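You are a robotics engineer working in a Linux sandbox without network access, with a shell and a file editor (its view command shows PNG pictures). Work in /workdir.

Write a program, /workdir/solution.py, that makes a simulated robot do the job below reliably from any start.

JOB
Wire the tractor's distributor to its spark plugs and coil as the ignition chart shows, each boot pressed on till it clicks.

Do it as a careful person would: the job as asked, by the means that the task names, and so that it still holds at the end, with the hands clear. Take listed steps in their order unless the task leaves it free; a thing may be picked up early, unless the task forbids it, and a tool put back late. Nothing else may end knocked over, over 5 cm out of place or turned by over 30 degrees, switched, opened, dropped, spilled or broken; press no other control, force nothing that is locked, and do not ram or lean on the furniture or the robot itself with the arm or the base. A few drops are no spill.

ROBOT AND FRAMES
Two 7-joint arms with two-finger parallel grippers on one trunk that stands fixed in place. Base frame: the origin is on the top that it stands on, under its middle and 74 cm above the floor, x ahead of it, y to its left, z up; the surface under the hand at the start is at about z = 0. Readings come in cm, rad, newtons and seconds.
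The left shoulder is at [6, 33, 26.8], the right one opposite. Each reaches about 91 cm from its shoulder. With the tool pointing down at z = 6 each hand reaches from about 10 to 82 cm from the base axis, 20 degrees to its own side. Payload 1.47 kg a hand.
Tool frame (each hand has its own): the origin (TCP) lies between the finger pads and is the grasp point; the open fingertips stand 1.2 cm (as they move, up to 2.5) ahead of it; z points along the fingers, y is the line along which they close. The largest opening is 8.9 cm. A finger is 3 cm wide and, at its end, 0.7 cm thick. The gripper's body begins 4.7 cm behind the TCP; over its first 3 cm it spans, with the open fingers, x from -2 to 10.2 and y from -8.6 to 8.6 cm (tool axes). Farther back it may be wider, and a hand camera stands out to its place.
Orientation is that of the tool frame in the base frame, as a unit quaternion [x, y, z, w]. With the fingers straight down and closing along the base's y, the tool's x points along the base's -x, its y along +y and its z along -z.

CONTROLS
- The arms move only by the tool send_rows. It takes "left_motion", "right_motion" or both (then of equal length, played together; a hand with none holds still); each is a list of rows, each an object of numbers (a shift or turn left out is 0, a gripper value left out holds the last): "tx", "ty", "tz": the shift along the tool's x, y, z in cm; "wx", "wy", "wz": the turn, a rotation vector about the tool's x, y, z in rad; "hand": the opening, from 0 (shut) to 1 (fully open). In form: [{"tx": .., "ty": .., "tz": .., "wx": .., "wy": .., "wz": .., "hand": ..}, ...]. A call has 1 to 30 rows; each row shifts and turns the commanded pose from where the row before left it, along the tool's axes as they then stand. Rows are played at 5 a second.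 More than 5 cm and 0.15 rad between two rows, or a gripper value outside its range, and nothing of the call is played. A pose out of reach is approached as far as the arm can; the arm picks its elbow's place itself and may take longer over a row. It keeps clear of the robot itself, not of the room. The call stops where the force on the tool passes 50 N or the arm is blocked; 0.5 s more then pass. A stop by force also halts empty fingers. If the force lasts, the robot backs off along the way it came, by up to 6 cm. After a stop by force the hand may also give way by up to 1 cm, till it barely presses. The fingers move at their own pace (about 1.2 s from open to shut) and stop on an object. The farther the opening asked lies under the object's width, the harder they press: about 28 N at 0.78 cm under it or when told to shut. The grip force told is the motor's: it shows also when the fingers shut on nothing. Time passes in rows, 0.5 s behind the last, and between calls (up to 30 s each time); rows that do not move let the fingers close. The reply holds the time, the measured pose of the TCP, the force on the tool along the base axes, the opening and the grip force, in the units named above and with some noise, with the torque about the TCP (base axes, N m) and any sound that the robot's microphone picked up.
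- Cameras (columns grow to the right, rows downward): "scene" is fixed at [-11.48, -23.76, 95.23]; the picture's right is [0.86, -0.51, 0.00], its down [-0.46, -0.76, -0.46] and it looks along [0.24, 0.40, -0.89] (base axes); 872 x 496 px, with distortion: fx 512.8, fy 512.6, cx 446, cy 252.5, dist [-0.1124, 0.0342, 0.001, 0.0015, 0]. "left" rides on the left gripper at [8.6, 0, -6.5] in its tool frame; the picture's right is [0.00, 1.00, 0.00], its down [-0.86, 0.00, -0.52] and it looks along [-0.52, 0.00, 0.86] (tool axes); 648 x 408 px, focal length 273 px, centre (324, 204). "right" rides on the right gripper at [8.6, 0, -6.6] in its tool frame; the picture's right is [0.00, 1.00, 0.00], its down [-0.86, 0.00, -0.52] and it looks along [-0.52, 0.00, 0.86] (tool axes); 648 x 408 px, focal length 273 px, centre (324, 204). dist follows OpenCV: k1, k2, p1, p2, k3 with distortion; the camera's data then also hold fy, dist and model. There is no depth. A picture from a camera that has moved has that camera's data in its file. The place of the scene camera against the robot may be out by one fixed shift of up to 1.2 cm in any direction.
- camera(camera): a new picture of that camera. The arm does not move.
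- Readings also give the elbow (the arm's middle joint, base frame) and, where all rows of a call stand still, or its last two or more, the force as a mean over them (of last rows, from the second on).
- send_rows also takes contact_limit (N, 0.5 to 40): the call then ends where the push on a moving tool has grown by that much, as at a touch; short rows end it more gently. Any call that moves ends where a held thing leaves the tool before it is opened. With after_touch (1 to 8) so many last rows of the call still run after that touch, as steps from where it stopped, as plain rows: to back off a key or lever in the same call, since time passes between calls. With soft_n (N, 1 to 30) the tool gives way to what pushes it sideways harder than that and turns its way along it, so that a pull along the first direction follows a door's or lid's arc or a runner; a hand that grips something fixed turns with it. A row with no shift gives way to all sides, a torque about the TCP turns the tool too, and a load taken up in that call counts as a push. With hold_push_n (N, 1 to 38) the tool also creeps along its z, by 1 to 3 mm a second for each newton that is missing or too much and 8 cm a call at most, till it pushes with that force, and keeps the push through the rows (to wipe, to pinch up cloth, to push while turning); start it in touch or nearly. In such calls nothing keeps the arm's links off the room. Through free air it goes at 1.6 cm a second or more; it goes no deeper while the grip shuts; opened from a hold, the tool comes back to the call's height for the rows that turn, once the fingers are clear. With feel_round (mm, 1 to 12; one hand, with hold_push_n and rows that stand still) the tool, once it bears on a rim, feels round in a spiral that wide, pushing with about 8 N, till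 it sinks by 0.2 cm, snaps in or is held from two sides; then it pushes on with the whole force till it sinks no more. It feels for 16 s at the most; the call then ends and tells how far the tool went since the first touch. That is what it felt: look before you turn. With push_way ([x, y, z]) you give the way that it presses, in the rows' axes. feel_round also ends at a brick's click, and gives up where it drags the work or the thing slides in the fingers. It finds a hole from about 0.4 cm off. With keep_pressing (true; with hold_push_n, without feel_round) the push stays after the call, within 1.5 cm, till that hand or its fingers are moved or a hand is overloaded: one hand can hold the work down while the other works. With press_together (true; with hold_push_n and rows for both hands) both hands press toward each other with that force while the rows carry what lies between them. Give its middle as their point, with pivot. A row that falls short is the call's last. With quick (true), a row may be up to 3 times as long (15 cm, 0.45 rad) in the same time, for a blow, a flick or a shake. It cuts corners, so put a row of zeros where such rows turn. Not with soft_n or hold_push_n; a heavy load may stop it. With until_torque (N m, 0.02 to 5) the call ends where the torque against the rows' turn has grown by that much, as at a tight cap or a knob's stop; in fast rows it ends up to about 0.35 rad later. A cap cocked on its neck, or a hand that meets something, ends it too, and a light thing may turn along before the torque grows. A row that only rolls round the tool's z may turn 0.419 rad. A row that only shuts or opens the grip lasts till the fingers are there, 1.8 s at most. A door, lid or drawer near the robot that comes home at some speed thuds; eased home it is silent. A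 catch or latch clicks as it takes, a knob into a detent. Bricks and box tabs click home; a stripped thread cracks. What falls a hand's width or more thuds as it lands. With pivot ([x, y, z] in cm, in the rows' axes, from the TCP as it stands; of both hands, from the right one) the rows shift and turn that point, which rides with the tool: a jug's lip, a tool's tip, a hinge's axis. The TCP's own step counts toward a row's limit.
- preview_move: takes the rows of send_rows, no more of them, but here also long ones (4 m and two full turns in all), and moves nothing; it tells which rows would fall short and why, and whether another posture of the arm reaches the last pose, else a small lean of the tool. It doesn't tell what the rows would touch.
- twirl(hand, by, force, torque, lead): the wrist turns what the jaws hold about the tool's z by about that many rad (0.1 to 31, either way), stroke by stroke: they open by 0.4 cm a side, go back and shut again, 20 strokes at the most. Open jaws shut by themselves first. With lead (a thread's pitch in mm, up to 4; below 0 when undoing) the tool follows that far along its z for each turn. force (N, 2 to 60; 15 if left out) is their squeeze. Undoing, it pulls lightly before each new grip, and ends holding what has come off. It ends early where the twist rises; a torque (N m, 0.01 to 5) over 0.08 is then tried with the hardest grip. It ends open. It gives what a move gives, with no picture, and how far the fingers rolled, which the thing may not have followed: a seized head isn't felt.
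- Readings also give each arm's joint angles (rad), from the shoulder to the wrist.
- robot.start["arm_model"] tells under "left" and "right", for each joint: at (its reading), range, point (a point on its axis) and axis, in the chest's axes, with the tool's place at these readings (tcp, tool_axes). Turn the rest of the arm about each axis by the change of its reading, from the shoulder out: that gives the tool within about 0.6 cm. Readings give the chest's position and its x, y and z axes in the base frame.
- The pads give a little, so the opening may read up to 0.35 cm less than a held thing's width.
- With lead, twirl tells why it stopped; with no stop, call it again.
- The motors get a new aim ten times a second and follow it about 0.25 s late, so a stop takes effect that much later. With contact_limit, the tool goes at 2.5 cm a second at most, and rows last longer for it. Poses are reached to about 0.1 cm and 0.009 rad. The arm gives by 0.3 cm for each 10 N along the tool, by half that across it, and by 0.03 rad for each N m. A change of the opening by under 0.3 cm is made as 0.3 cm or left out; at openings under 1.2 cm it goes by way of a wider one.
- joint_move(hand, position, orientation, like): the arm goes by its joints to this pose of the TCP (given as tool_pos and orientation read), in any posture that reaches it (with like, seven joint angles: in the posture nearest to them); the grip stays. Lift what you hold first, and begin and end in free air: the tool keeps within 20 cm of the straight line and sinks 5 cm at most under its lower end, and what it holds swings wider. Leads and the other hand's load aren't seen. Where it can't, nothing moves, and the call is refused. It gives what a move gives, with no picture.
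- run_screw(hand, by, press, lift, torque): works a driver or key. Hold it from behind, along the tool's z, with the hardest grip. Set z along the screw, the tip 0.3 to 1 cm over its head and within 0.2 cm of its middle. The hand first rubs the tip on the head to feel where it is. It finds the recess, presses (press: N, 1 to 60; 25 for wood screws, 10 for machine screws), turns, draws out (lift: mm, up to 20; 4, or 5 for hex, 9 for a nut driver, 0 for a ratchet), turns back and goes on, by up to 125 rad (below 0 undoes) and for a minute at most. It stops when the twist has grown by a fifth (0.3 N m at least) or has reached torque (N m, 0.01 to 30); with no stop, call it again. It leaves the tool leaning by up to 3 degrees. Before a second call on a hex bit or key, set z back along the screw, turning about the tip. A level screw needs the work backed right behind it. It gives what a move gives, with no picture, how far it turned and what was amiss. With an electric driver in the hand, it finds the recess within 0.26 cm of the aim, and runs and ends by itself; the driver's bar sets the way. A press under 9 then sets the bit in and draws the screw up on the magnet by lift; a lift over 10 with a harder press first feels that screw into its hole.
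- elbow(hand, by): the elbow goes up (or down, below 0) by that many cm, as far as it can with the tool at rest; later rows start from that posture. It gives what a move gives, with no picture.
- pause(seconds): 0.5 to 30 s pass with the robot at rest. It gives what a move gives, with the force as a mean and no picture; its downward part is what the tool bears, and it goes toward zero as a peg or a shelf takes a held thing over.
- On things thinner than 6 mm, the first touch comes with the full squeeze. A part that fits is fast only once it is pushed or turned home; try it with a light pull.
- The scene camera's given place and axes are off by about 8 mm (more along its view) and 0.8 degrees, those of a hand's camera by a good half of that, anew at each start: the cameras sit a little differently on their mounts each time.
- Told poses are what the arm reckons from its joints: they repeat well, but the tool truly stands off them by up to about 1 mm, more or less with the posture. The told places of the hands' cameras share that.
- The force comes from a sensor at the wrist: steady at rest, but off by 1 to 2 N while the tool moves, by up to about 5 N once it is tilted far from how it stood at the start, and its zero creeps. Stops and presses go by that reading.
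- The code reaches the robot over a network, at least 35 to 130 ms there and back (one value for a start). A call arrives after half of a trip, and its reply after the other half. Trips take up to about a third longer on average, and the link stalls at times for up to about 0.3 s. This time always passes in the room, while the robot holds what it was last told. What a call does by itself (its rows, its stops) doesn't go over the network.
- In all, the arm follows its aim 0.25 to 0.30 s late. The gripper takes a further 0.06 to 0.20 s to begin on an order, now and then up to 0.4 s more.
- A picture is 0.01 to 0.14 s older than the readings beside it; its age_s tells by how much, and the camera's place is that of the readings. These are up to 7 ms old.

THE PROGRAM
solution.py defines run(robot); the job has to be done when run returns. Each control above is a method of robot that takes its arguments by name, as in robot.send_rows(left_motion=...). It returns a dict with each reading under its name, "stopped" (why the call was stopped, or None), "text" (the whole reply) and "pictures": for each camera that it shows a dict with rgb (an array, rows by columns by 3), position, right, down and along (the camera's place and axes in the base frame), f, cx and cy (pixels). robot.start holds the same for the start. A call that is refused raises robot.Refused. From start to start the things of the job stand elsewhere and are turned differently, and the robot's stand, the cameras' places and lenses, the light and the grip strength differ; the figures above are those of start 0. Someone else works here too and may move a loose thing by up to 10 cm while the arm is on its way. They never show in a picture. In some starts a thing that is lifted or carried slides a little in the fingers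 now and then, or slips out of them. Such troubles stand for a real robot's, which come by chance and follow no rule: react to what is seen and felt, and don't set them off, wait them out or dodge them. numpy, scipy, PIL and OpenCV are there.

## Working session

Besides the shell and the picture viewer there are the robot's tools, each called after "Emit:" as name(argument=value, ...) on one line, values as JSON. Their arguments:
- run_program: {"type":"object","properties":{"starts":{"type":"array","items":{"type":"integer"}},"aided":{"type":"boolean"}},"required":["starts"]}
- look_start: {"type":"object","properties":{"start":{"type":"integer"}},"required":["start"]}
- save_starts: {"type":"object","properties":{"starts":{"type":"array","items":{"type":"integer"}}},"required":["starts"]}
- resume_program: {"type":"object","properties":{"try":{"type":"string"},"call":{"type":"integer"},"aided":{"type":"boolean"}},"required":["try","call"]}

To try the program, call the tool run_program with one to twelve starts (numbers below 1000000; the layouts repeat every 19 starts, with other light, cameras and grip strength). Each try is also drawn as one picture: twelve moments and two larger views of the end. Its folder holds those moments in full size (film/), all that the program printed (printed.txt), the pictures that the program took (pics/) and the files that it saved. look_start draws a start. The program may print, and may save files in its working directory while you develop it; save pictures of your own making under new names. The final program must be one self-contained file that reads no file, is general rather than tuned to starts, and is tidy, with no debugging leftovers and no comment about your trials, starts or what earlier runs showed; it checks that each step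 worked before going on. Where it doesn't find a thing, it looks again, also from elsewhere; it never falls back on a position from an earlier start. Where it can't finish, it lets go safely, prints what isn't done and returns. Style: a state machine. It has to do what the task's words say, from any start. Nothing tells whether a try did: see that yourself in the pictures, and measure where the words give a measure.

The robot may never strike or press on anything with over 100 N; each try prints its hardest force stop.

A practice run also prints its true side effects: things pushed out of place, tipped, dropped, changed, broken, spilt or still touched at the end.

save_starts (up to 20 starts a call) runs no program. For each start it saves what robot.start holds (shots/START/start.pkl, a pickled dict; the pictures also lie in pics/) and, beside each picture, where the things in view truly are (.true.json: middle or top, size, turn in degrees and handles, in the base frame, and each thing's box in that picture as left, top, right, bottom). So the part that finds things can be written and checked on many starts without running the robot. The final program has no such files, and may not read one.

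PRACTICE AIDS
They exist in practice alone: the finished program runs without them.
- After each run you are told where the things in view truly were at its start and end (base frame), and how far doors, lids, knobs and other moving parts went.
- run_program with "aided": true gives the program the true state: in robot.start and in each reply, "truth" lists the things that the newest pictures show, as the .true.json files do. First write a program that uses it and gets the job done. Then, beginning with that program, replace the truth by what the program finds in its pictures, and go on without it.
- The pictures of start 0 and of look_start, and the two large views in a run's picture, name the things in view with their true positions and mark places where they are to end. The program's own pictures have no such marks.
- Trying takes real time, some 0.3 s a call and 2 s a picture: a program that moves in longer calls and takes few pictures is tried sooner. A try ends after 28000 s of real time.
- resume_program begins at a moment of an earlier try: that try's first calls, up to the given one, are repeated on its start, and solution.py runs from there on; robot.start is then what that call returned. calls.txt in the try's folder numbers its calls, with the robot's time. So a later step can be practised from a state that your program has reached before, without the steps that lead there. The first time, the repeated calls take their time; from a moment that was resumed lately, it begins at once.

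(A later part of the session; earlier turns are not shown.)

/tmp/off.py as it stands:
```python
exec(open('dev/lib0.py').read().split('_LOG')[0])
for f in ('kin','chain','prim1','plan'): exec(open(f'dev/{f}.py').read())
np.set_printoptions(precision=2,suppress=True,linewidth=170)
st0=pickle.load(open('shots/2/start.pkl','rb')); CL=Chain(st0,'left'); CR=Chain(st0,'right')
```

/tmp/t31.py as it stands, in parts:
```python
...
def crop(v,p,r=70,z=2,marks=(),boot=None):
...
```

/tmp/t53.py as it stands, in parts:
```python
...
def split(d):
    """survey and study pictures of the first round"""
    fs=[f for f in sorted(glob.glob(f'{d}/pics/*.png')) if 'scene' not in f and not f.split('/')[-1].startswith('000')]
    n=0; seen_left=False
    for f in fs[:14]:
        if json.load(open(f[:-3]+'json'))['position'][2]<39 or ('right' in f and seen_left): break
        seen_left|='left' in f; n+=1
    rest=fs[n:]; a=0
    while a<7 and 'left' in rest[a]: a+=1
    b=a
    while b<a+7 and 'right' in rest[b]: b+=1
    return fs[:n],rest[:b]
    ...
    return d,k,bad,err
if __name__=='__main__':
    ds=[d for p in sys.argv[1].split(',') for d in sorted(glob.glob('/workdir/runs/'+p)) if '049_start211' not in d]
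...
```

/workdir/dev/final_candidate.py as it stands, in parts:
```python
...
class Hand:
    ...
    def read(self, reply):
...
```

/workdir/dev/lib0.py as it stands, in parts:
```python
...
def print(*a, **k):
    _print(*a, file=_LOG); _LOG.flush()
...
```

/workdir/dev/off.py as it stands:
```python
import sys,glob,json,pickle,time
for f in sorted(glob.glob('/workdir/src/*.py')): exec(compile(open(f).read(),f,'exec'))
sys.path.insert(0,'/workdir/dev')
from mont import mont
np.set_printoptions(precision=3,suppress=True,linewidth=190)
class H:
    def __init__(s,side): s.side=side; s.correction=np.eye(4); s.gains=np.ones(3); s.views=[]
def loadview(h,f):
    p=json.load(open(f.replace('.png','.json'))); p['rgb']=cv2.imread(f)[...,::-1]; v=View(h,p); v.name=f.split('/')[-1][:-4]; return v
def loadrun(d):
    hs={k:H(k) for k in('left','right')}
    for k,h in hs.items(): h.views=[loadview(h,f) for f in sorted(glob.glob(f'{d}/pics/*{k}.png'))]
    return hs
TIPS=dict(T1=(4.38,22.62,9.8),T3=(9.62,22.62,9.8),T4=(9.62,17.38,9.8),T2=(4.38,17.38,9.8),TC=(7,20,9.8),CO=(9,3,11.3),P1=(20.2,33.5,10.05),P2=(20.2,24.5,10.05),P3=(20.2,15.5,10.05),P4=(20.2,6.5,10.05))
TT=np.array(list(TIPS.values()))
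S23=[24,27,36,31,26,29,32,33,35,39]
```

Emit:
run_program(starts=[211,224,225,226,227,228,229,230,231,232,233,234], aided=false)

```text
start 211: the program ran to its end; ended at 582 s after 459 calls; force stops 0; side effects: none; picture: runs/051_start211/film.png
truly, at the start (base frame, cm): orange ignition lead middle [17.5, 59.0, 1.5]; orange lead boot middle [2.0, 59.0, 2.7], turned 0.0 degrees; orange lead boot middle [33.0, 59.0, 2.7], turned 180.0 degrees; orange ignition lead middle [17.5, 53.0, 1.5]; orange lead boot middle [2.0, 53.0, 2.7], turned 0.0 degrees; orange lead boot middle [33.0, 53.0, 2.7], turned 180.0 degrees; orange ignition lead middle [17.5, 47.0, 1.5]; orange lead boot middle [2.0, 47.0, 2.7], turned 0.0 degrees; orange lead boot middle [33.0, 47.0, 2.7], turned 180.0 degrees; orange ignition lead middle [17.5, -10.0, 1.5]; orange lead boot middle [33.0, -10.0, 2.7], turned -180.0 degrees; blue ignition lead middle [17.5, -16.0, 1.5]; blue lead boot middle [33.0, -16.0, 2.7], turned -180.0 degrees; ignition chart middle [52.4, 18.1, 13.3], turned -86.0 degrees
truly, at the end (base frame, cm): orange ignition lead middle [18.9, 28.0, 11.5]; orange lead boot middle [20.4, 34.0, 9.9], turned 62.0 degrees; orange lead boot middle [4.8, 22.8, 9.7], turned 26.0 degrees; orange ignition lead middle [16.1, 23.7, 10.5]; orange lead boot middle [20.4, 25.0, 9.9], turned 69.0 degrees; orange lead boot middle [4.8, 17.2, 9.7], turned -24.0 degrees; orange ignition lead middle [18.9, 26.3, 9.8]; orange lead boot middle [20.4, 16.0, 9.9], turned 70.0 degrees; orange lead boot middle [9.8, 23.1, 9.7], turned 63.0 degrees; orange ignition lead middle [21.7, 8.8, 10.7]; orange lead boot middle [20.5, 6.1, 9.9], turned -52.0 degrees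; orange lead boot middle [9.7, 16.9, 9.7], turned -75.0 degrees; blue ignition lead middle [15.1, 8.7, 11.9]; blue lead boot middle [9.4, 2.7, 11.1], turned -38.0 degrees; blue lead boot middle [7.0, 19.6, 9.7], turned -89.0 degrees
All ten boots have clicked home.

start 224: the program ran to its end; ended at 619 s after 479 calls; force stops 0; side effects: none; picture: runs/051_start224/film.png
truly, at the start (base frame, cm): orange ignition lead middle [17.5, 59.0, 1.5]; orange lead boot middle [2.0, 59.0, 2.7], turned 0.0 degrees; orange lead boot middle [33.0, 59.0, 2.7], turned 180.0 degrees; orange ignition lead middle [17.5, 53.0, 1.5]; orange lead boot middle [2.0, 53.0, 2.7], turned 0.0 degrees; orange lead boot middle [33.0, 53.0, 2.7], turned 180.0 degrees; orange ignition lead middle [17.5, 47.0, 1.5]; orange lead boot middle [2.0, 47.0, 2.7], turned 0.0 degrees; orange lead boot middle [33.0, 47.0, 2.7], turned 180.0 degrees; orange ignition lead middle [17.5, -10.0, 1.5]; orange lead boot middle [2.0, -10.0, 2.7], turned 0.0 degrees; orange lead boot middle [33.0, -10.0, 2.7], turned -180.0 degrees; blue ignition lead middle [17.5, -16.0, 1.5]; blue lead boot middle [2.0, -16.0, 2.7], turned 0.0 degrees; blue lead boot middle [33.0, -16.0, 2.7], turned -180.0 degrees; ignition chart middle [52.5, 26.0, 13.3], turned -101.0 degrees
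truly, at the end (base frame, cm): orange ignition lead middle [18.9, 28.2, 11.6]; orange lead boot middle [20.4, 33.9, 9.9], turned 62.0 degrees; orange lead boot middle [4.8, 22.9, 9.7], turned 32.0 degrees; orange ignition lead middle [16.3, 23.9, 11.1]; orange lead boot middle [20.4, 24.9, 9.9], turned 65.0 degrees; orange lead boot middle [4.8, 17.2, 9.7], turned -25.0 degrees; orange ignition lead middle [19.3, 26.1, 9.9]; orange lead boot middle [20.4, 16.0, 9.9], turned 67.0 degrees; orange lead boot middle [9.8, 23.0, 9.7], turned 59.0 degrees; orange ignition lead middle [19.6, 6.2, 8.4]; orange lead boot middle [20.5, 6.1, 9.9], turned -51.0 degrees; orange lead boot middle [10.0, 17.0, 9.7], turned -48.0 degrees; blue ignition lead middle [14.9, 8.5, 12.0]; blue lead boot middle [9.4, 2.7, 11.1], turned -39.0 degrees; blue lead boot middle [7.0, 19.6, 9.7], turned -89.0 degrees
carry: the right arm was stopped on its way
All ten boots have clicked home.

start 225: the program ran to its end; ended at 563 s after 452 calls; force stops 0; side effects: none; picture: runs/051_start225/film.png
truly, at the start (base frame, cm): orange ignition lead middle [17.5, 59.0, 1.5]; orange lead boot middle [2.0, 59.0, 2.7], turned 0.0 degrees; orange lead boot middle [33.0, 59.0, 2.7], turned 180.0 degrees; orange ignition lead middle [17.5, 53.0, 1.5]; orange lead boot middle [2.0, 53.0, 2.7], turned 0.0 degrees; orange lead boot middle [33.0, 53.0, 2.7], turned 180.0 degrees; orange ignition lead middle [17.5, 47.0, 1.5]; orange lead boot middle [2.0, 47.0, 2.7], turned 0.0 degrees; orange lead boot middle [33.0, 47.0, 2.7], turned 180.0 degrees; orange ignition lead middle [17.5, -10.0, 1.5]; orange lead boot middle [2.0, -10.0, 2.7], turned 0.0 degrees; orange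 lead boot middle [33.0, -10.0, 2.7], turned -180.0 degrees; blue ignition lead middle [17.5, -16.0, 1.5]; blue lead boot middle [2.0, -16.0, 2.7], turned 0.0 degrees; blue lead boot middle [33.0, -16.0, 2.7], turned -180.0 degrees; ignition chart middle [52.1, 25.0, 13.3], turned -103.0 degrees
truly, at the end (base frame, cm): orange ignition lead middle [19.0, 28.2, 11.4]; orange lead boot middle [20.4, 33.9, 9.9], turned 62.0 degrees; orange lead boot middle [4.8, 22.9, 9.7], turned 32.0 degrees; orange ignition lead middle [16.2, 23.5, 10.5]; orange lead boot middle [20.4, 24.9, 9.9], turned 66.0 degrees; orange lead boot middle [4.8, 17.2, 9.7], turned -22.0 degrees; orange ignition lead middle [19.0, 26.1, 9.8]; orange lead boot middle [20.4, 16.0, 9.9], turned 68.0 degrees; orange lead boot middle [9.8, 23.0, 9.7], turned 61.0 degrees; orange ignition lead middle [21.6, 8.6, 10.8]; orange lead boot middle [20.5, 6.1, 9.9], turned -51.0 degrees; orange lead boot middle [9.7, 16.8, 9.7], turned -78.0 degrees; blue ignition lead middle [15.1, 8.6, 11.8]; blue lead boot middle [9.4, 2.7, 11.1], turned -39.0 degrees; blue lead boot middle [7.0, 19.6, 9.7], turned -88.0 degrees
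All ten boots have clicked home.

start 226: the program ran to its end; ended at 575 s after 449 calls; force stops 0; side effects: none; picture: runs/051_start226/film.png
truly, at the start (base frame, cm): orange ignition lead middle [17.5, 59.0, 1.5]; orange lead boot middle [2.0, 59.0, 2.7], turned 0.0 degrees; orange lead boot middle [33.0, 59.0, 2.7], turned 180.0 degrees; orange ignition lead middle [17.5, 53.0, 1.5]; orange lead boot middle [2.0, 53.0, 2.7], turned 0.0 degrees; orange lead boot middle [33.0, 53.0, 2.7], turned 180.0 degrees; orange ignition lead middle [17.5, 47.0, 1.5]; orange lead boot middle [2.0, 47.0, 2.7], turned 0.0 degrees; orange lead boot middle [33.0, 47.0, 2.7], turned 180.0 degrees; orange ignition lead middle [17.5, -10.0, 1.5]; orange lead boot middle [2.0, -10.0, 2.7], turned 0.0 degrees; orange lead boot middle [33.0, -10.0, 2.7], turned -180.0 degrees; blue ignition lead middle [17.5, -16.0, 1.5]; blue lead boot middle [2.0, -16.0, 2.7], turned 0.0 degrees; blue lead boot middle [33.0, -16.0, 2.7], turned -180.0 degrees; ignition chart middle [45.6, 15.6, 13.3], turned -106.0 degrees
truly, at the end (base frame, cm): orange ignition lead middle [18.9, 28.2, 11.5]; orange lead boot middle [20.4, 33.9, 9.9], turned 61.0 degrees; orange lead boot middle [4.8, 22.9, 9.7], turned 31.0 degrees; orange ignition lead middle [16.4, 23.4, 11.0]; orange lead boot middle [20.4, 24.9, 9.9], turned 62.0 degrees; orange lead boot middle [4.8, 17.2, 9.7], turned -26.0 degrees; orange ignition lead middle [19.2, 26.1, 9.8]; orange lead boot middle [20.4, 16.0, 9.9], turned 67.0 degrees; orange lead boot middle [9.8, 23.1, 9.7], turned 61.0 degrees; orange ignition lead middle [21.6, 8.6, 10.9]; orange lead boot middle [20.5, 6.1, 9.9], turned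 -51.0 degrees; orange lead boot middle [9.7, 16.9, 9.7], turned -77.0 degrees; blue ignition lead middle [15.1, 8.5, 11.9]; blue lead boot middle [9.4, 2.7, 11.1], turned -38.0 degrees; blue lead boot middle [7.0, 19.5, 9.7], turned -86.0 degrees
All ten boots have clicked home.

start 227: the program ran to its end; ended at 592 s after 456 calls; force stops 0; side effects: none; picture: runs/051_start227/film.png
truly, at the start (base frame, cm): orange ignition lead middle [17.5, 59.0, 1.5]; orange lead boot middle [2.0, 59.0, 2.7], turned 0.0 degrees; orange lead boot middle [33.0, 59.0, 2.7], turned 180.0 degrees; orange ignition lead middle [17.5, 53.0, 1.5]; orange lead boot middle [2.0, 53.0, 2.7], turned 0.0 degrees; orange lead boot middle [33.0, 53.0, 2.7], turned 180.0 degrees; orange ignition lead middle [17.5, 47.0, 1.5]; orange lead boot middle [2.0, 47.0, 2.7], turned 0.0 degrees; orange lead boot middle [33.0, 47.0, 2.7], turned 180.0 degrees; orange ignition lead middle [17.5, -10.0, 1.5]; orange lead boot middle [2.0, -10.0, 2.7], turned 0.0 degrees; orange lead boot middle [33.0, -10.0, 2.7], turned -180.0 degrees; blue ignition lead middle [17.5, -16.0, 1.5]; blue lead boot middle [2.0, -16.0, 2.7], turned 0.0 degrees; ignition chart middle [51.3, 18.9, 13.3], turned -81.0 degrees
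truly, at the end (base frame, cm): orange ignition lead middle [18.9, 28.4, 11.7]; orange lead boot middle [20.4, 33.9, 9.9], turned 62.0 degrees; orange lead boot middle [4.8, 22.9, 9.7], turned 31.0 degrees; orange ignition lead middle [16.2, 23.5, 10.7]; orange lead boot middle [20.4, 24.9, 9.9], turned 66.0 degrees; orange lead boot middle [4.8, 17.2, 9.7], turned -24.0 degrees; orange ignition lead middle [19.1, 26.0, 9.7]; orange lead boot middle [20.4, 16.0, 9.9], turned 67.0 degrees; orange lead boot middle [9.8, 23.1, 9.7], turned 61.0 degrees; orange ignition lead middle [21.7, 8.8, 10.7]; orange lead boot middle [20.5, 6.1, 9.9], turned -51.0 degrees; orange lead boot middle [9.7, 16.9, 9.7], turned -75.0 degrees; blue ignition lead middle [15.1, 8.7, 11.9]; blue lead boot middle [9.4, 2.7, 11.1], turned -39.0 degrees; blue lead boot middle [7.0, 19.5, 9.7], turned -88.0 degrees
All ten boots have clicked home.

start 228: the program ran to its end; ended at 675 s after 520 calls; force stops 0; side effects: none; picture: runs/051_start228/film.png
truly, at the start (base frame, cm): orange ignition lead middle [17.5, 59.0, 1.5]; orange lead boot middle [2.0, 59.0, 2.7], turned 0.0 degrees; orange lead boot middle [33.0, 59.0, 2.7], turned 180.0 degrees; orange ignition lead middle [17.5, 53.0, 1.5]; orange lead boot middle [2.0, 53.0, 2.7], turned 0.0 degrees; orange lead boot middle [33.0, 53.0, 2.7], turned 180.0 degrees; orange ignition lead middle [17.5, 47.0, 1.5]; orange lead boot middle [2.0, 47.0, 2.7], turned 0.0 degrees; orange lead boot middle [33.0, 47.0, 2.7], turned 180.0 degrees; orange ignition lead middle [17.5, -10.0, 1.5]; orange lead boot middle [33.0, -10.0, 2.7], turned -180.0 degrees; blue ignition lead middle [17.5, -16.0, 1.5];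 blue lead boot middle [2.0, -16.0, 2.7], turned 0.0 degrees; blue lead boot middle [33.0, -16.0, 2.7], turned -180.0 degrees; ignition chart middle [51.2, 26.6, 13.3], turned -80.0 degrees
truly, at the end (base frame, cm): orange ignition lead middle [18.9, 28.4, 11.7]; orange lead boot middle [20.4, 34.0, 9.9], turned 63.0 degrees; orange lead boot middle [4.8, 22.9, 9.7], turned 31.0 degrees; orange ignition lead middle [16.3, 24.1, 11.1]; orange lead boot middle [20.4, 25.0, 9.9], turned 66.0 degrees; orange lead boot middle [4.8, 17.2, 9.7], turned -24.0 degrees; orange ignition lead middle [19.1, 26.1, 9.8]; orange lead boot middle [20.4, 16.0, 9.9], turned 68.0 degrees; orange lead boot middle [9.8, 23.1, 9.7], turned 61.0 degrees; orange ignition lead middle [20.5, 7.2, 11.6]; orange lead boot middle [20.5, 6.1, 9.9], turned -51.0 degrees; orange lead boot middle [10.0, 17.0, 9.7], turned -44.0 degrees; blue ignition lead middle [14.8, 8.4, 11.9]; blue lead boot middle [9.4, 2.7, 11.1], turned -36.0 degrees; blue lead boot middle [7.0, 19.6, 9.7], turned -88.0 degrees
press: the boot does not click
All ten boots have clicked home.

start 229: the program ran to its end; ended at 663 s after 530 calls; force stops 0; side effects: none; picture: runs/051_start229/film.png
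truly, at the start (base frame, cm): orange ignition lead middle [17.5, 59.0, 1.5]; orange lead boot middle [2.0, 59.0, 2.7], turned 0.0 degrees; orange lead boot middle [33.0, 59.0, 2.7], turned 180.0 degrees; orange ignition lead middle [17.5, 53.0, 1.5]; orange lead boot middle [2.0, 53.0, 2.7], turned 0.0 degrees; orange lead boot middle [33.0, 53.0, 2.7], turned 180.0 degrees; orange ignition lead middle [17.5, 47.0, 1.5]; orange lead boot middle [2.0, 47.0, 2.7], turned 0.0 degrees; orange lead boot middle [33.0, 47.0, 2.7], turned 180.0 degrees; orange ignition lead middle [17.5, -10.0, 1.5]; orange lead boot middle [2.0, -10.0, 2.7], turned 0.0 degrees; orange lead boot middle [33.0, -10.0, 2.7], turned -180.0 degrees; blue ignition lead middle [17.5, -16.0, 1.5]; blue lead boot middle [2.0, -16.0, 2.7], turned 0.0 degrees; blue lead boot middle [33.0, -16.0, 2.7], turned -180.0 degrees; ignition chart middle [44.5, 20.2, 13.3], turned -96.0 degrees
truly, at the end (base frame, cm): orange ignition lead middle [18.9, 28.3, 11.6]; orange lead boot middle [20.4, 33.9, 9.9], turned 61.0 degrees; orange lead boot middle [4.8, 22.8, 9.7], turned 32.0 degrees; orange ignition lead middle [16.4, 24.1, 11.2]; orange lead boot middle [20.4, 24.9, 9.9], turned 65.0 degrees; orange lead boot middle [4.8, 17.2, 9.7], turned -22.0 degrees; orange ignition lead middle [19.1, 26.1, 9.9]; orange lead boot middle [20.4, 16.0, 9.9], turned 67.0 degrees; orange lead boot middle [9.8, 23.0, 9.7], turned 62.0 degrees; orange ignition lead middle [20.2, 7.1, 11.6]; orange lead boot middle [20.5, 6.1, 9.9], turned -50.0 degrees; orange lead boot middle [10.0, 17.0, 9.7], turned -46.0 degrees; blue ignition lead middle [14.6, 8.2, 11.9]; blue lead boot middle [9.4, 2.7, 11.1], turned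 -39.0 degrees; blue lead boot middle [7.0, 19.6, 9.7], turned -88.0 degrees
press: the boot does not click
All ten boots have clicked home.

start 230: the program ran to its end; ended at 616 s after 481 calls; force stops 0; side effects: none; picture: runs/051_start230/film.png
truly, at the start (base frame, cm): orange ignition lead middle [17.5, 59.0, 1.5]; orange lead boot middle [2.0, 59.0, 2.7], turned 0.0 degrees; orange lead boot middle [33.0, 59.0, 2.7], turned 180.0 degrees; orange ignition lead middle [17.5, 53.0, 1.5]; orange lead boot middle [2.0, 53.0, 2.7], turned 0.0 degrees; orange lead boot middle [33.0, 53.0, 2.7], turned 180.0 degrees; orange ignition lead middle [17.5, 47.0, 1.5]; orange lead boot middle [2.0, 47.0, 2.7], turned 0.0 degrees; orange lead boot middle [33.0, 47.0, 2.7], turned 180.0 degrees; orange ignition lead middle [17.5, -10.0, 1.5]; orange lead boot middle [33.0, -10.0, 2.7], turned -180.0 degrees; blue ignition lead middle [17.5, -16.0, 1.5]; blue lead boot middle [2.0, -16.0, 2.7], turned 0.0 degrees; blue lead boot middle [33.0, -16.0, 2.7], turned -180.0 degrees; ignition chart middle [52.4, 18.1, 13.3], turned -86.0 degrees
truly, at the end (base frame, cm): orange ignition lead middle [19.0, 28.3, 11.5]; orange lead boot middle [20.4, 33.9, 9.9], turned 62.0 degrees; orange lead boot middle [4.8, 22.9, 9.7], turned 33.0 degrees; orange ignition lead middle [16.1, 23.5, 10.7]; orange lead boot middle [20.4, 25.0, 9.9], turned 66.0 degrees; orange lead boot middle [4.8, 17.2, 9.7], turned -27.0 degrees; orange ignition lead middle [18.8, 26.1, 9.8]; orange lead boot middle [20.4, 16.0, 9.9], turned 69.0 degrees; orange lead boot middle [9.8, 23.0, 9.7], turned 63.0 degrees; orange ignition lead middle [21.6, 8.7, 10.8];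 orange lead boot middle [20.5, 6.1, 9.9], turned -50.0 degrees; orange lead boot middle [9.7, 16.9, 9.7], turned -77.0 degrees; blue ignition lead middle [15.0, 8.5, 11.8]; blue lead boot middle [9.4, 2.7, 11.1], turned -37.0 degrees; blue lead boot middle [7.0, 19.5, 9.7], turned -91.0 degrees
survey: the terminals are not found
All ten boots have clicked home.

start 231: the program ran to its end; ended at 574 s after 460 calls; force stops 0; side effects: none; picture: runs/051_start231/film.png
truly, at the start (base frame, cm): orange ignition lead middle [17.5, 59.0, 1.5]; orange lead boot middle [2.0, 59.0, 2.7], turned 0.0 degrees; orange lead boot middle [33.0, 59.0, 2.7], turned 180.0 degrees; orange ignition lead middle [17.5, 53.0, 1.5]; orange lead boot middle [2.0, 53.0, 2.7], turned 0.0 degrees; orange lead boot middle [33.0, 53.0, 2.7], turned 180.0 degrees; orange ignition lead middle [17.5, 47.0, 1.5]; orange lead boot middle [2.0, 47.0, 2.7], turned 0.0 degrees; orange lead boot middle [33.0, 47.0, 2.7], turned 180.0 degrees; orange ignition lead middle [17.5, -10.0, 1.5]; orange lead boot middle [33.0, -10.0, 2.7], turned -180.0 degrees; blue ignition lead middle [17.5, -16.0, 1.5]; blue lead boot middle [33.0, -16.0, 2.7], turned -180.0 degrees; ignition chart middle [49.4, 19.2, 13.3], turned -81.0 degrees
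truly, at the end (base frame, cm): orange ignition lead middle [19.0, 28.4, 11.6]; orange lead boot middle [20.4, 33.9, 9.9], turned 62.0 degrees; orange lead boot middle [4.8, 22.9, 9.7], turned 30.0 degrees; orange ignition lead middle [16.4, 23.4, 10.0]; orange lead boot middle [20.4, 25.0, 9.9], turned 66.0 degrees; orange lead boot middle [4.8, 17.2, 9.7], turned -23.0 degrees; orange ignition lead middle [18.7, 26.0, 9.4]; orange lead boot middle [20.4, 16.0, 9.9], turned 68.0 degrees; orange lead boot middle [9.8, 23.1, 9.7], turned 62.0 degrees; orange ignition lead middle [21.7, 8.9, 10.7]; orange lead boot middle [20.5, 6.1, 10.0], turned -51.0 degrees; orange lead boot middle [9.7, 16.9, 9.7], turned -75.0 degrees; blue ignition lead middle [15.1, 8.6, 11.8]; blue lead boot middle [9.4, 2.7, 11.1], turned -39.0 degrees; blue lead boot middle [7.0, 19.6, 9.7], turned -88.0 degrees
All ten boots have clicked home.

start 232: the program ran to its end; ended at 563 s after 450 calls; force stops 0; side effects: none; picture: runs/051_start232/film.png
truly, at the start (base frame, cm): orange ignition lead middle [17.5, 59.0, 1.5]; orange lead boot middle [2.0, 59.0, 2.7], turned 0.0 degrees; orange lead boot middle [33.0, 59.0, 2.7], turned 180.0 degrees; orange ignition lead middle [17.5, 53.0, 1.5]; orange lead boot middle [2.0, 53.0, 2.7], turned 0.0 degrees; orange lead boot middle [33.0, 53.0, 2.7], turned 180.0 degrees; orange ignition lead middle [17.5, 47.0, 1.5]; orange lead boot middle [2.0, 47.0, 2.7], turned 0.0 degrees; orange lead boot middle [33.0, 47.0, 2.7], turned 180.0 degrees; orange ignition lead middle [17.5, -10.0, 1.5]; orange lead boot middle [2.0, -10.0, 2.7], turned 0.0 degrees; orange lead boot middle [33.0, -10.0, 2.7], turned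 -180.0 degrees; blue ignition lead middle [17.5, -16.0, 1.5]; blue lead boot middle [2.0, -16.0, 2.7], turned 0.0 degrees; blue lead boot middle [33.0, -16.0, 2.7], turned -180.0 degrees; ignition chart middle [53.7, 10.2, 13.3], turned -103.0 degrees
truly, at the end (base frame, cm): orange ignition lead middle [18.9, 28.2, 11.4]; orange lead boot middle [20.4, 34.0, 9.9], turned 61.0 degrees; orange lead boot middle [4.8, 22.9, 9.7], turned 32.0 degrees; orange ignition lead middle [16.3, 23.3, 10.7]; orange lead boot middle [20.4, 24.9, 9.9], turned 64.0 degrees; orange lead boot middle [4.8, 17.2, 9.7], turned -24.0 degrees; orange ignition lead middle [19.0, 26.0, 9.8]; orange lead boot middle [20.4, 16.0, 9.9], turned 67.0 degrees; orange lead boot middle [9.8, 23.0, 9.7], turned 59.0 degrees; orange ignition lead middle [21.7, 8.9, 10.7]; orange lead boot middle [20.5, 6.1, 9.9], turned -51.0 degrees; orange lead boot middle [9.7, 16.9, 9.7], turned -75.0 degrees; blue ignition lead middle [15.1, 8.6, 11.8]; blue lead boot middle [9.4, 2.7, 11.1], turned -38.0 degrees; blue lead boot middle [7.0, 19.6, 9.7], turned -89.0 degrees
All ten boots have clicked home.

start 233: the program ran to its end; ended at 594 s after 470 calls; force stops 0; side effects: none; picture: runs/051_start233/film.png
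truly, at the start (base frame, cm): orange ignition lead middle [17.5, 59.0, 1.5]; orange lead boot middle [2.0, 59.0, 2.7], turned 0.0 degrees; orange lead boot middle [33.0, 59.0, 2.7], turned 180.0 degrees; orange ignition lead middle [17.5, 53.0, 1.5]; orange lead boot middle [2.0, 53.0, 2.7], turned 0.0 degrees; orange ignition lead middle [17.5, 47.0, 1.5]; orange lead boot middle [2.0, 47.0, 2.7], turned 0.0 degrees; orange lead boot middle [33.0, 47.0, 2.7], turned 180.0 degrees; orange ignition lead middle [17.5, -10.0, 1.5]; orange lead boot middle [2.0, -10.0, 2.7], turned 0.0 degrees; orange lead boot middle [33.0, -10.0, 2.7], turned -180.0 degrees; blue ignition lead middle [17.5, -16.0, 1.5]; blue lead boot middle [2.0, -16.0, 2.7], turned 0.0 degrees; blue lead boot middle [33.0, -16.0, 2.7], turned -180.0 degrees; ignition chart middle [39.9, 16.2, 13.3], turned -93.0 degrees
truly, at the end (base frame, cm): orange ignition lead middle [18.5, 30.5, 11.8]; orange lead boot middle [20.4, 33.9, 9.9], turned 64.0 degrees; orange lead boot middle [4.6, 23.0, 9.7], turned 61.0 degrees; orange ignition lead middle [16.2, 23.5, 10.0]; orange lead boot middle [20.4, 24.9, 9.9], turned 66.0 degrees; orange lead boot middle [4.8, 17.2, 9.7], turned -24.0 degrees; orange ignition lead middle [21.2, 24.9, 9.1]; orange lead boot middle [20.4, 16.0, 9.9], turned 67.0 degrees; orange lead boot middle [9.9, 23.0, 9.7], turned 60.0 degrees; orange ignition lead middle [22.3, 9.7, 10.3]; orange lead boot middle [20.5, 6.1, 9.9], turned -50.0 degrees; orange lead boot middle [9.9, 16.9, 9.7], turned -61.0 degrees; blue ignition lead middle [15.0, 8.5, 11.8]; blue lead boot middle [9.4, 2.7, 11.1], turned -38.0 degrees; blue lead boot middle [7.0, 19.6, 9.7], turned -89.0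 degrees
All ten boots have clicked home.

start 234: the program ran to its end; ended at 587 s after 462 calls; force stops 0; side effects: none; picture: runs/051_start234/film.png
truly, at the start (base frame, cm): orange ignition lead middle [17.5, 59.0, 1.5]; orange lead boot middle [2.0, 59.0, 2.7], turned 0.0 degrees; orange lead boot middle [33.0, 59.0, 2.7], turned 180.0 degrees; orange ignition lead middle [17.5, 53.0, 1.5]; orange lead boot middle [2.0, 53.0, 2.7], turned 0.0 degrees; orange lead boot middle [33.0, 53.0, 2.7], turned 180.0 degrees; orange ignition lead middle [17.5, 47.0, 1.5]; orange lead boot middle [2.0, 47.0, 2.7], turned 0.0 degrees; orange lead boot middle [33.0, 47.0, 2.7], turned 180.0 degrees; orange ignition lead middle [17.5, -10.0, 1.5]; orange lead boot middle [2.0, -10.0, 2.7], turned 0.0 degrees; orange lead boot middle [33.0, -10.0, 2.7], turned -180.0 degrees; blue ignition lead middle [17.5, -16.0, 1.5]; blue lead boot middle [2.0, -16.0, 2.7], turned 0.0 degrees; blue lead boot middle [33.0, -16.0, 2.7], turned -180.0 degrees; ignition chart middle [49.8, 20.4, 13.3], turned -97.0 degrees
truly, at the end (base frame, cm): orange ignition lead middle [18.9, 28.3, 11.5]; orange lead boot middle [20.4, 34.0, 9.9], turned 64.0 degrees; orange lead boot middle [4.8, 22.9, 9.7], turned 30.0 degrees; orange ignition lead middle [16.2, 23.3, 10.1]; orange lead boot middle [20.4, 24.9, 9.9], turned 67.0 degrees; orange lead boot middle [4.8, 17.2, 9.7], turned -25.0 degrees; orange ignition lead middle [19.0, 26.1, 9.7]; orange lead boot middle [20.4, 16.0, 9.9], turned 66.0 degrees; orange lead boot middle [9.8, 23.1, 9.7], turned 64.0 degrees; orange ignition lead middle [21.7, 8.7, 10.7]; orange lead boot middle [20.5, 6.1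, 9.9], turned -52.0 degrees; orange lead boot middle [9.7, 16.9, 9.7], turned -76.0 degrees; blue ignition lead middle [15.1, 8.6, 11.8]; blue lead boot middle [9.4, 2.7, 11.1], turned -38.0 degrees; blue lead boot middle [7.0, 19.6, 9.7], turned -88.0 degrees
All ten boots have clicked home.
```

```bash
cd /workdir && cat > /tmp/t58.py <<'EOF'
exec(open('/tmp/t53.py').read().split("if __name__")[0])
from PIL import Image
W=Image.new('RGB',(1296,324+408))
def after(d):
    A,B=split(d); fs=[f for f in sorted(glob.glob(f'{d}/pics/*.png')) if 'scene' not in f]
    return fs[fs.index(B[-1])+1:]
for i,s in enumerate((228,229)):
    fs=after(f'/workdir/runs/051_start{s}'); print(s,[f[-13:-4] for f in fs[:12]])
    for j in (0,1): W.paste(Image.open(fs[8+j]).crop((244,170,404,330)).resize((324,324),Image.LANCZOS),(324*(2*i+j),0))
fs=after('/workdir/runs/051_start224'); print(224,[f[-13:-4] for f in fs[:16]])
W.paste(Image.open(fs[13]),(0,324))
W.paste(Image.open(after('/workdir/runs/051_start234')[-3]),(648,324))
W.save('/tmp/m4.png')
EOF
python3 /tmp/t58.py; for s in 224 228 229; do echo == $s; awk '{k=$4; sub(/send_rows/,"r",k); sub(/joint_move/,"j",k); sub(/camera/,"C",k); if (k==p) n++; else {if(p) printf "%s%s ", p, (n>1?n:""); if (k=="r") printf "[%s]", $1; p=k; n=1}} END{print p n}' runs/051_start$s/calls.txt | sed 's/\(j[0-9]* C \)\{2,\}/… /g' | cut -c1-190; done; md5sum solution.py dev/final_candidate.py runs/051_start234/solution.py
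```

```text
228 ['074_right', '078_right', '084_right', '090_right', '098_right', '115_right', '119_right', '126_right', '132_right', '141_right', '185_right', '187_right']
229 ['073_right', '077_right', '083_right', '089_right', '097_right', '119_right', '123_right', '131_right', '137_right', '146_right', '193_right', '196_right']
224 ['075_right', '078_right', '084_right', '090_right', '099_right', '117_right', '121_right', '128_right', '134_right', '146_right', '148_right', '150_right', '152_right', '155_right', '157_right', '160_right']
== 224
… j2 [68]r j C [71]r4 C j6 C [83]r13 … j3 [105]r j C [108]r4 C j [114]r3 … j [139]r j C [142]r4 C j5 C [153]r17 … j3 [180]r j C [183]r4 C j5 C [194]r12 … j4 [215]r j C [218]r4 C j5 C [229]r1
== 228
… j2 [67]r j C [70]r4 C j6 C [82]r11 … j3 [102]r j C [105]r4 C j7 C [118]r24 j6 [148]r3 … j [172]r j C [175]r4 C j5 C [186]r13 … j3 [209]r j C [212]r4 C j5 C [223]r12 … j5 [245]r j C [248]r4
== 229
… j2 [67]r j C [70]r4 C j6 C [82]r16 … j4 [108]r j C [111]r4 C j7 C [124]r27 j6 [157]r3 … j [184]r j C [187]r4 C j6 C [199]r18 … j3 [227]r j C [230]r4 C j5 C [241]r12 … j3 [261]r j C [264]r4
df72a2d611c699197c7d675e9c16d3c9  solution.py
df72a2d611c699197c7d675e9c16d3c9  dev/final_candidate.py
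df72a2d611c699197c7d675e9c16d3c9  runs/051_start234/solution.py
```

View /tmp/m4.png

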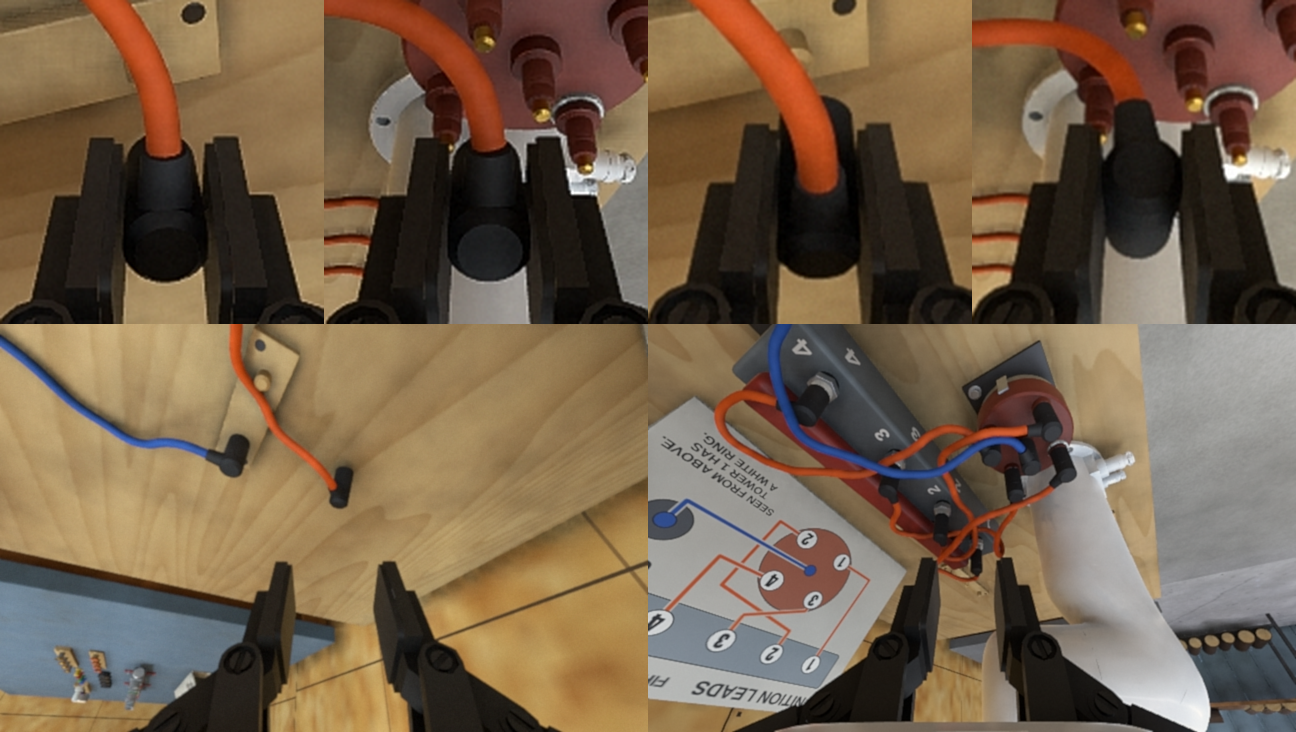

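```bash
cd /workdir && md5sum solution.py dev/final_candidate.py && python3 -m py_compile solution.py && echo compiles && wc -l solution.py && grep -nE "open\(|truth|imwrite|imread|pickle|np\.load|np\.save" solution.py | head
```

```text
df72a2d611c699197c7d675e9c16d3c9  solution.py
df72a2d611c699197c7d675e9c16d3c9  dev/final_candidate.py
compiles
1541 solution.py
```

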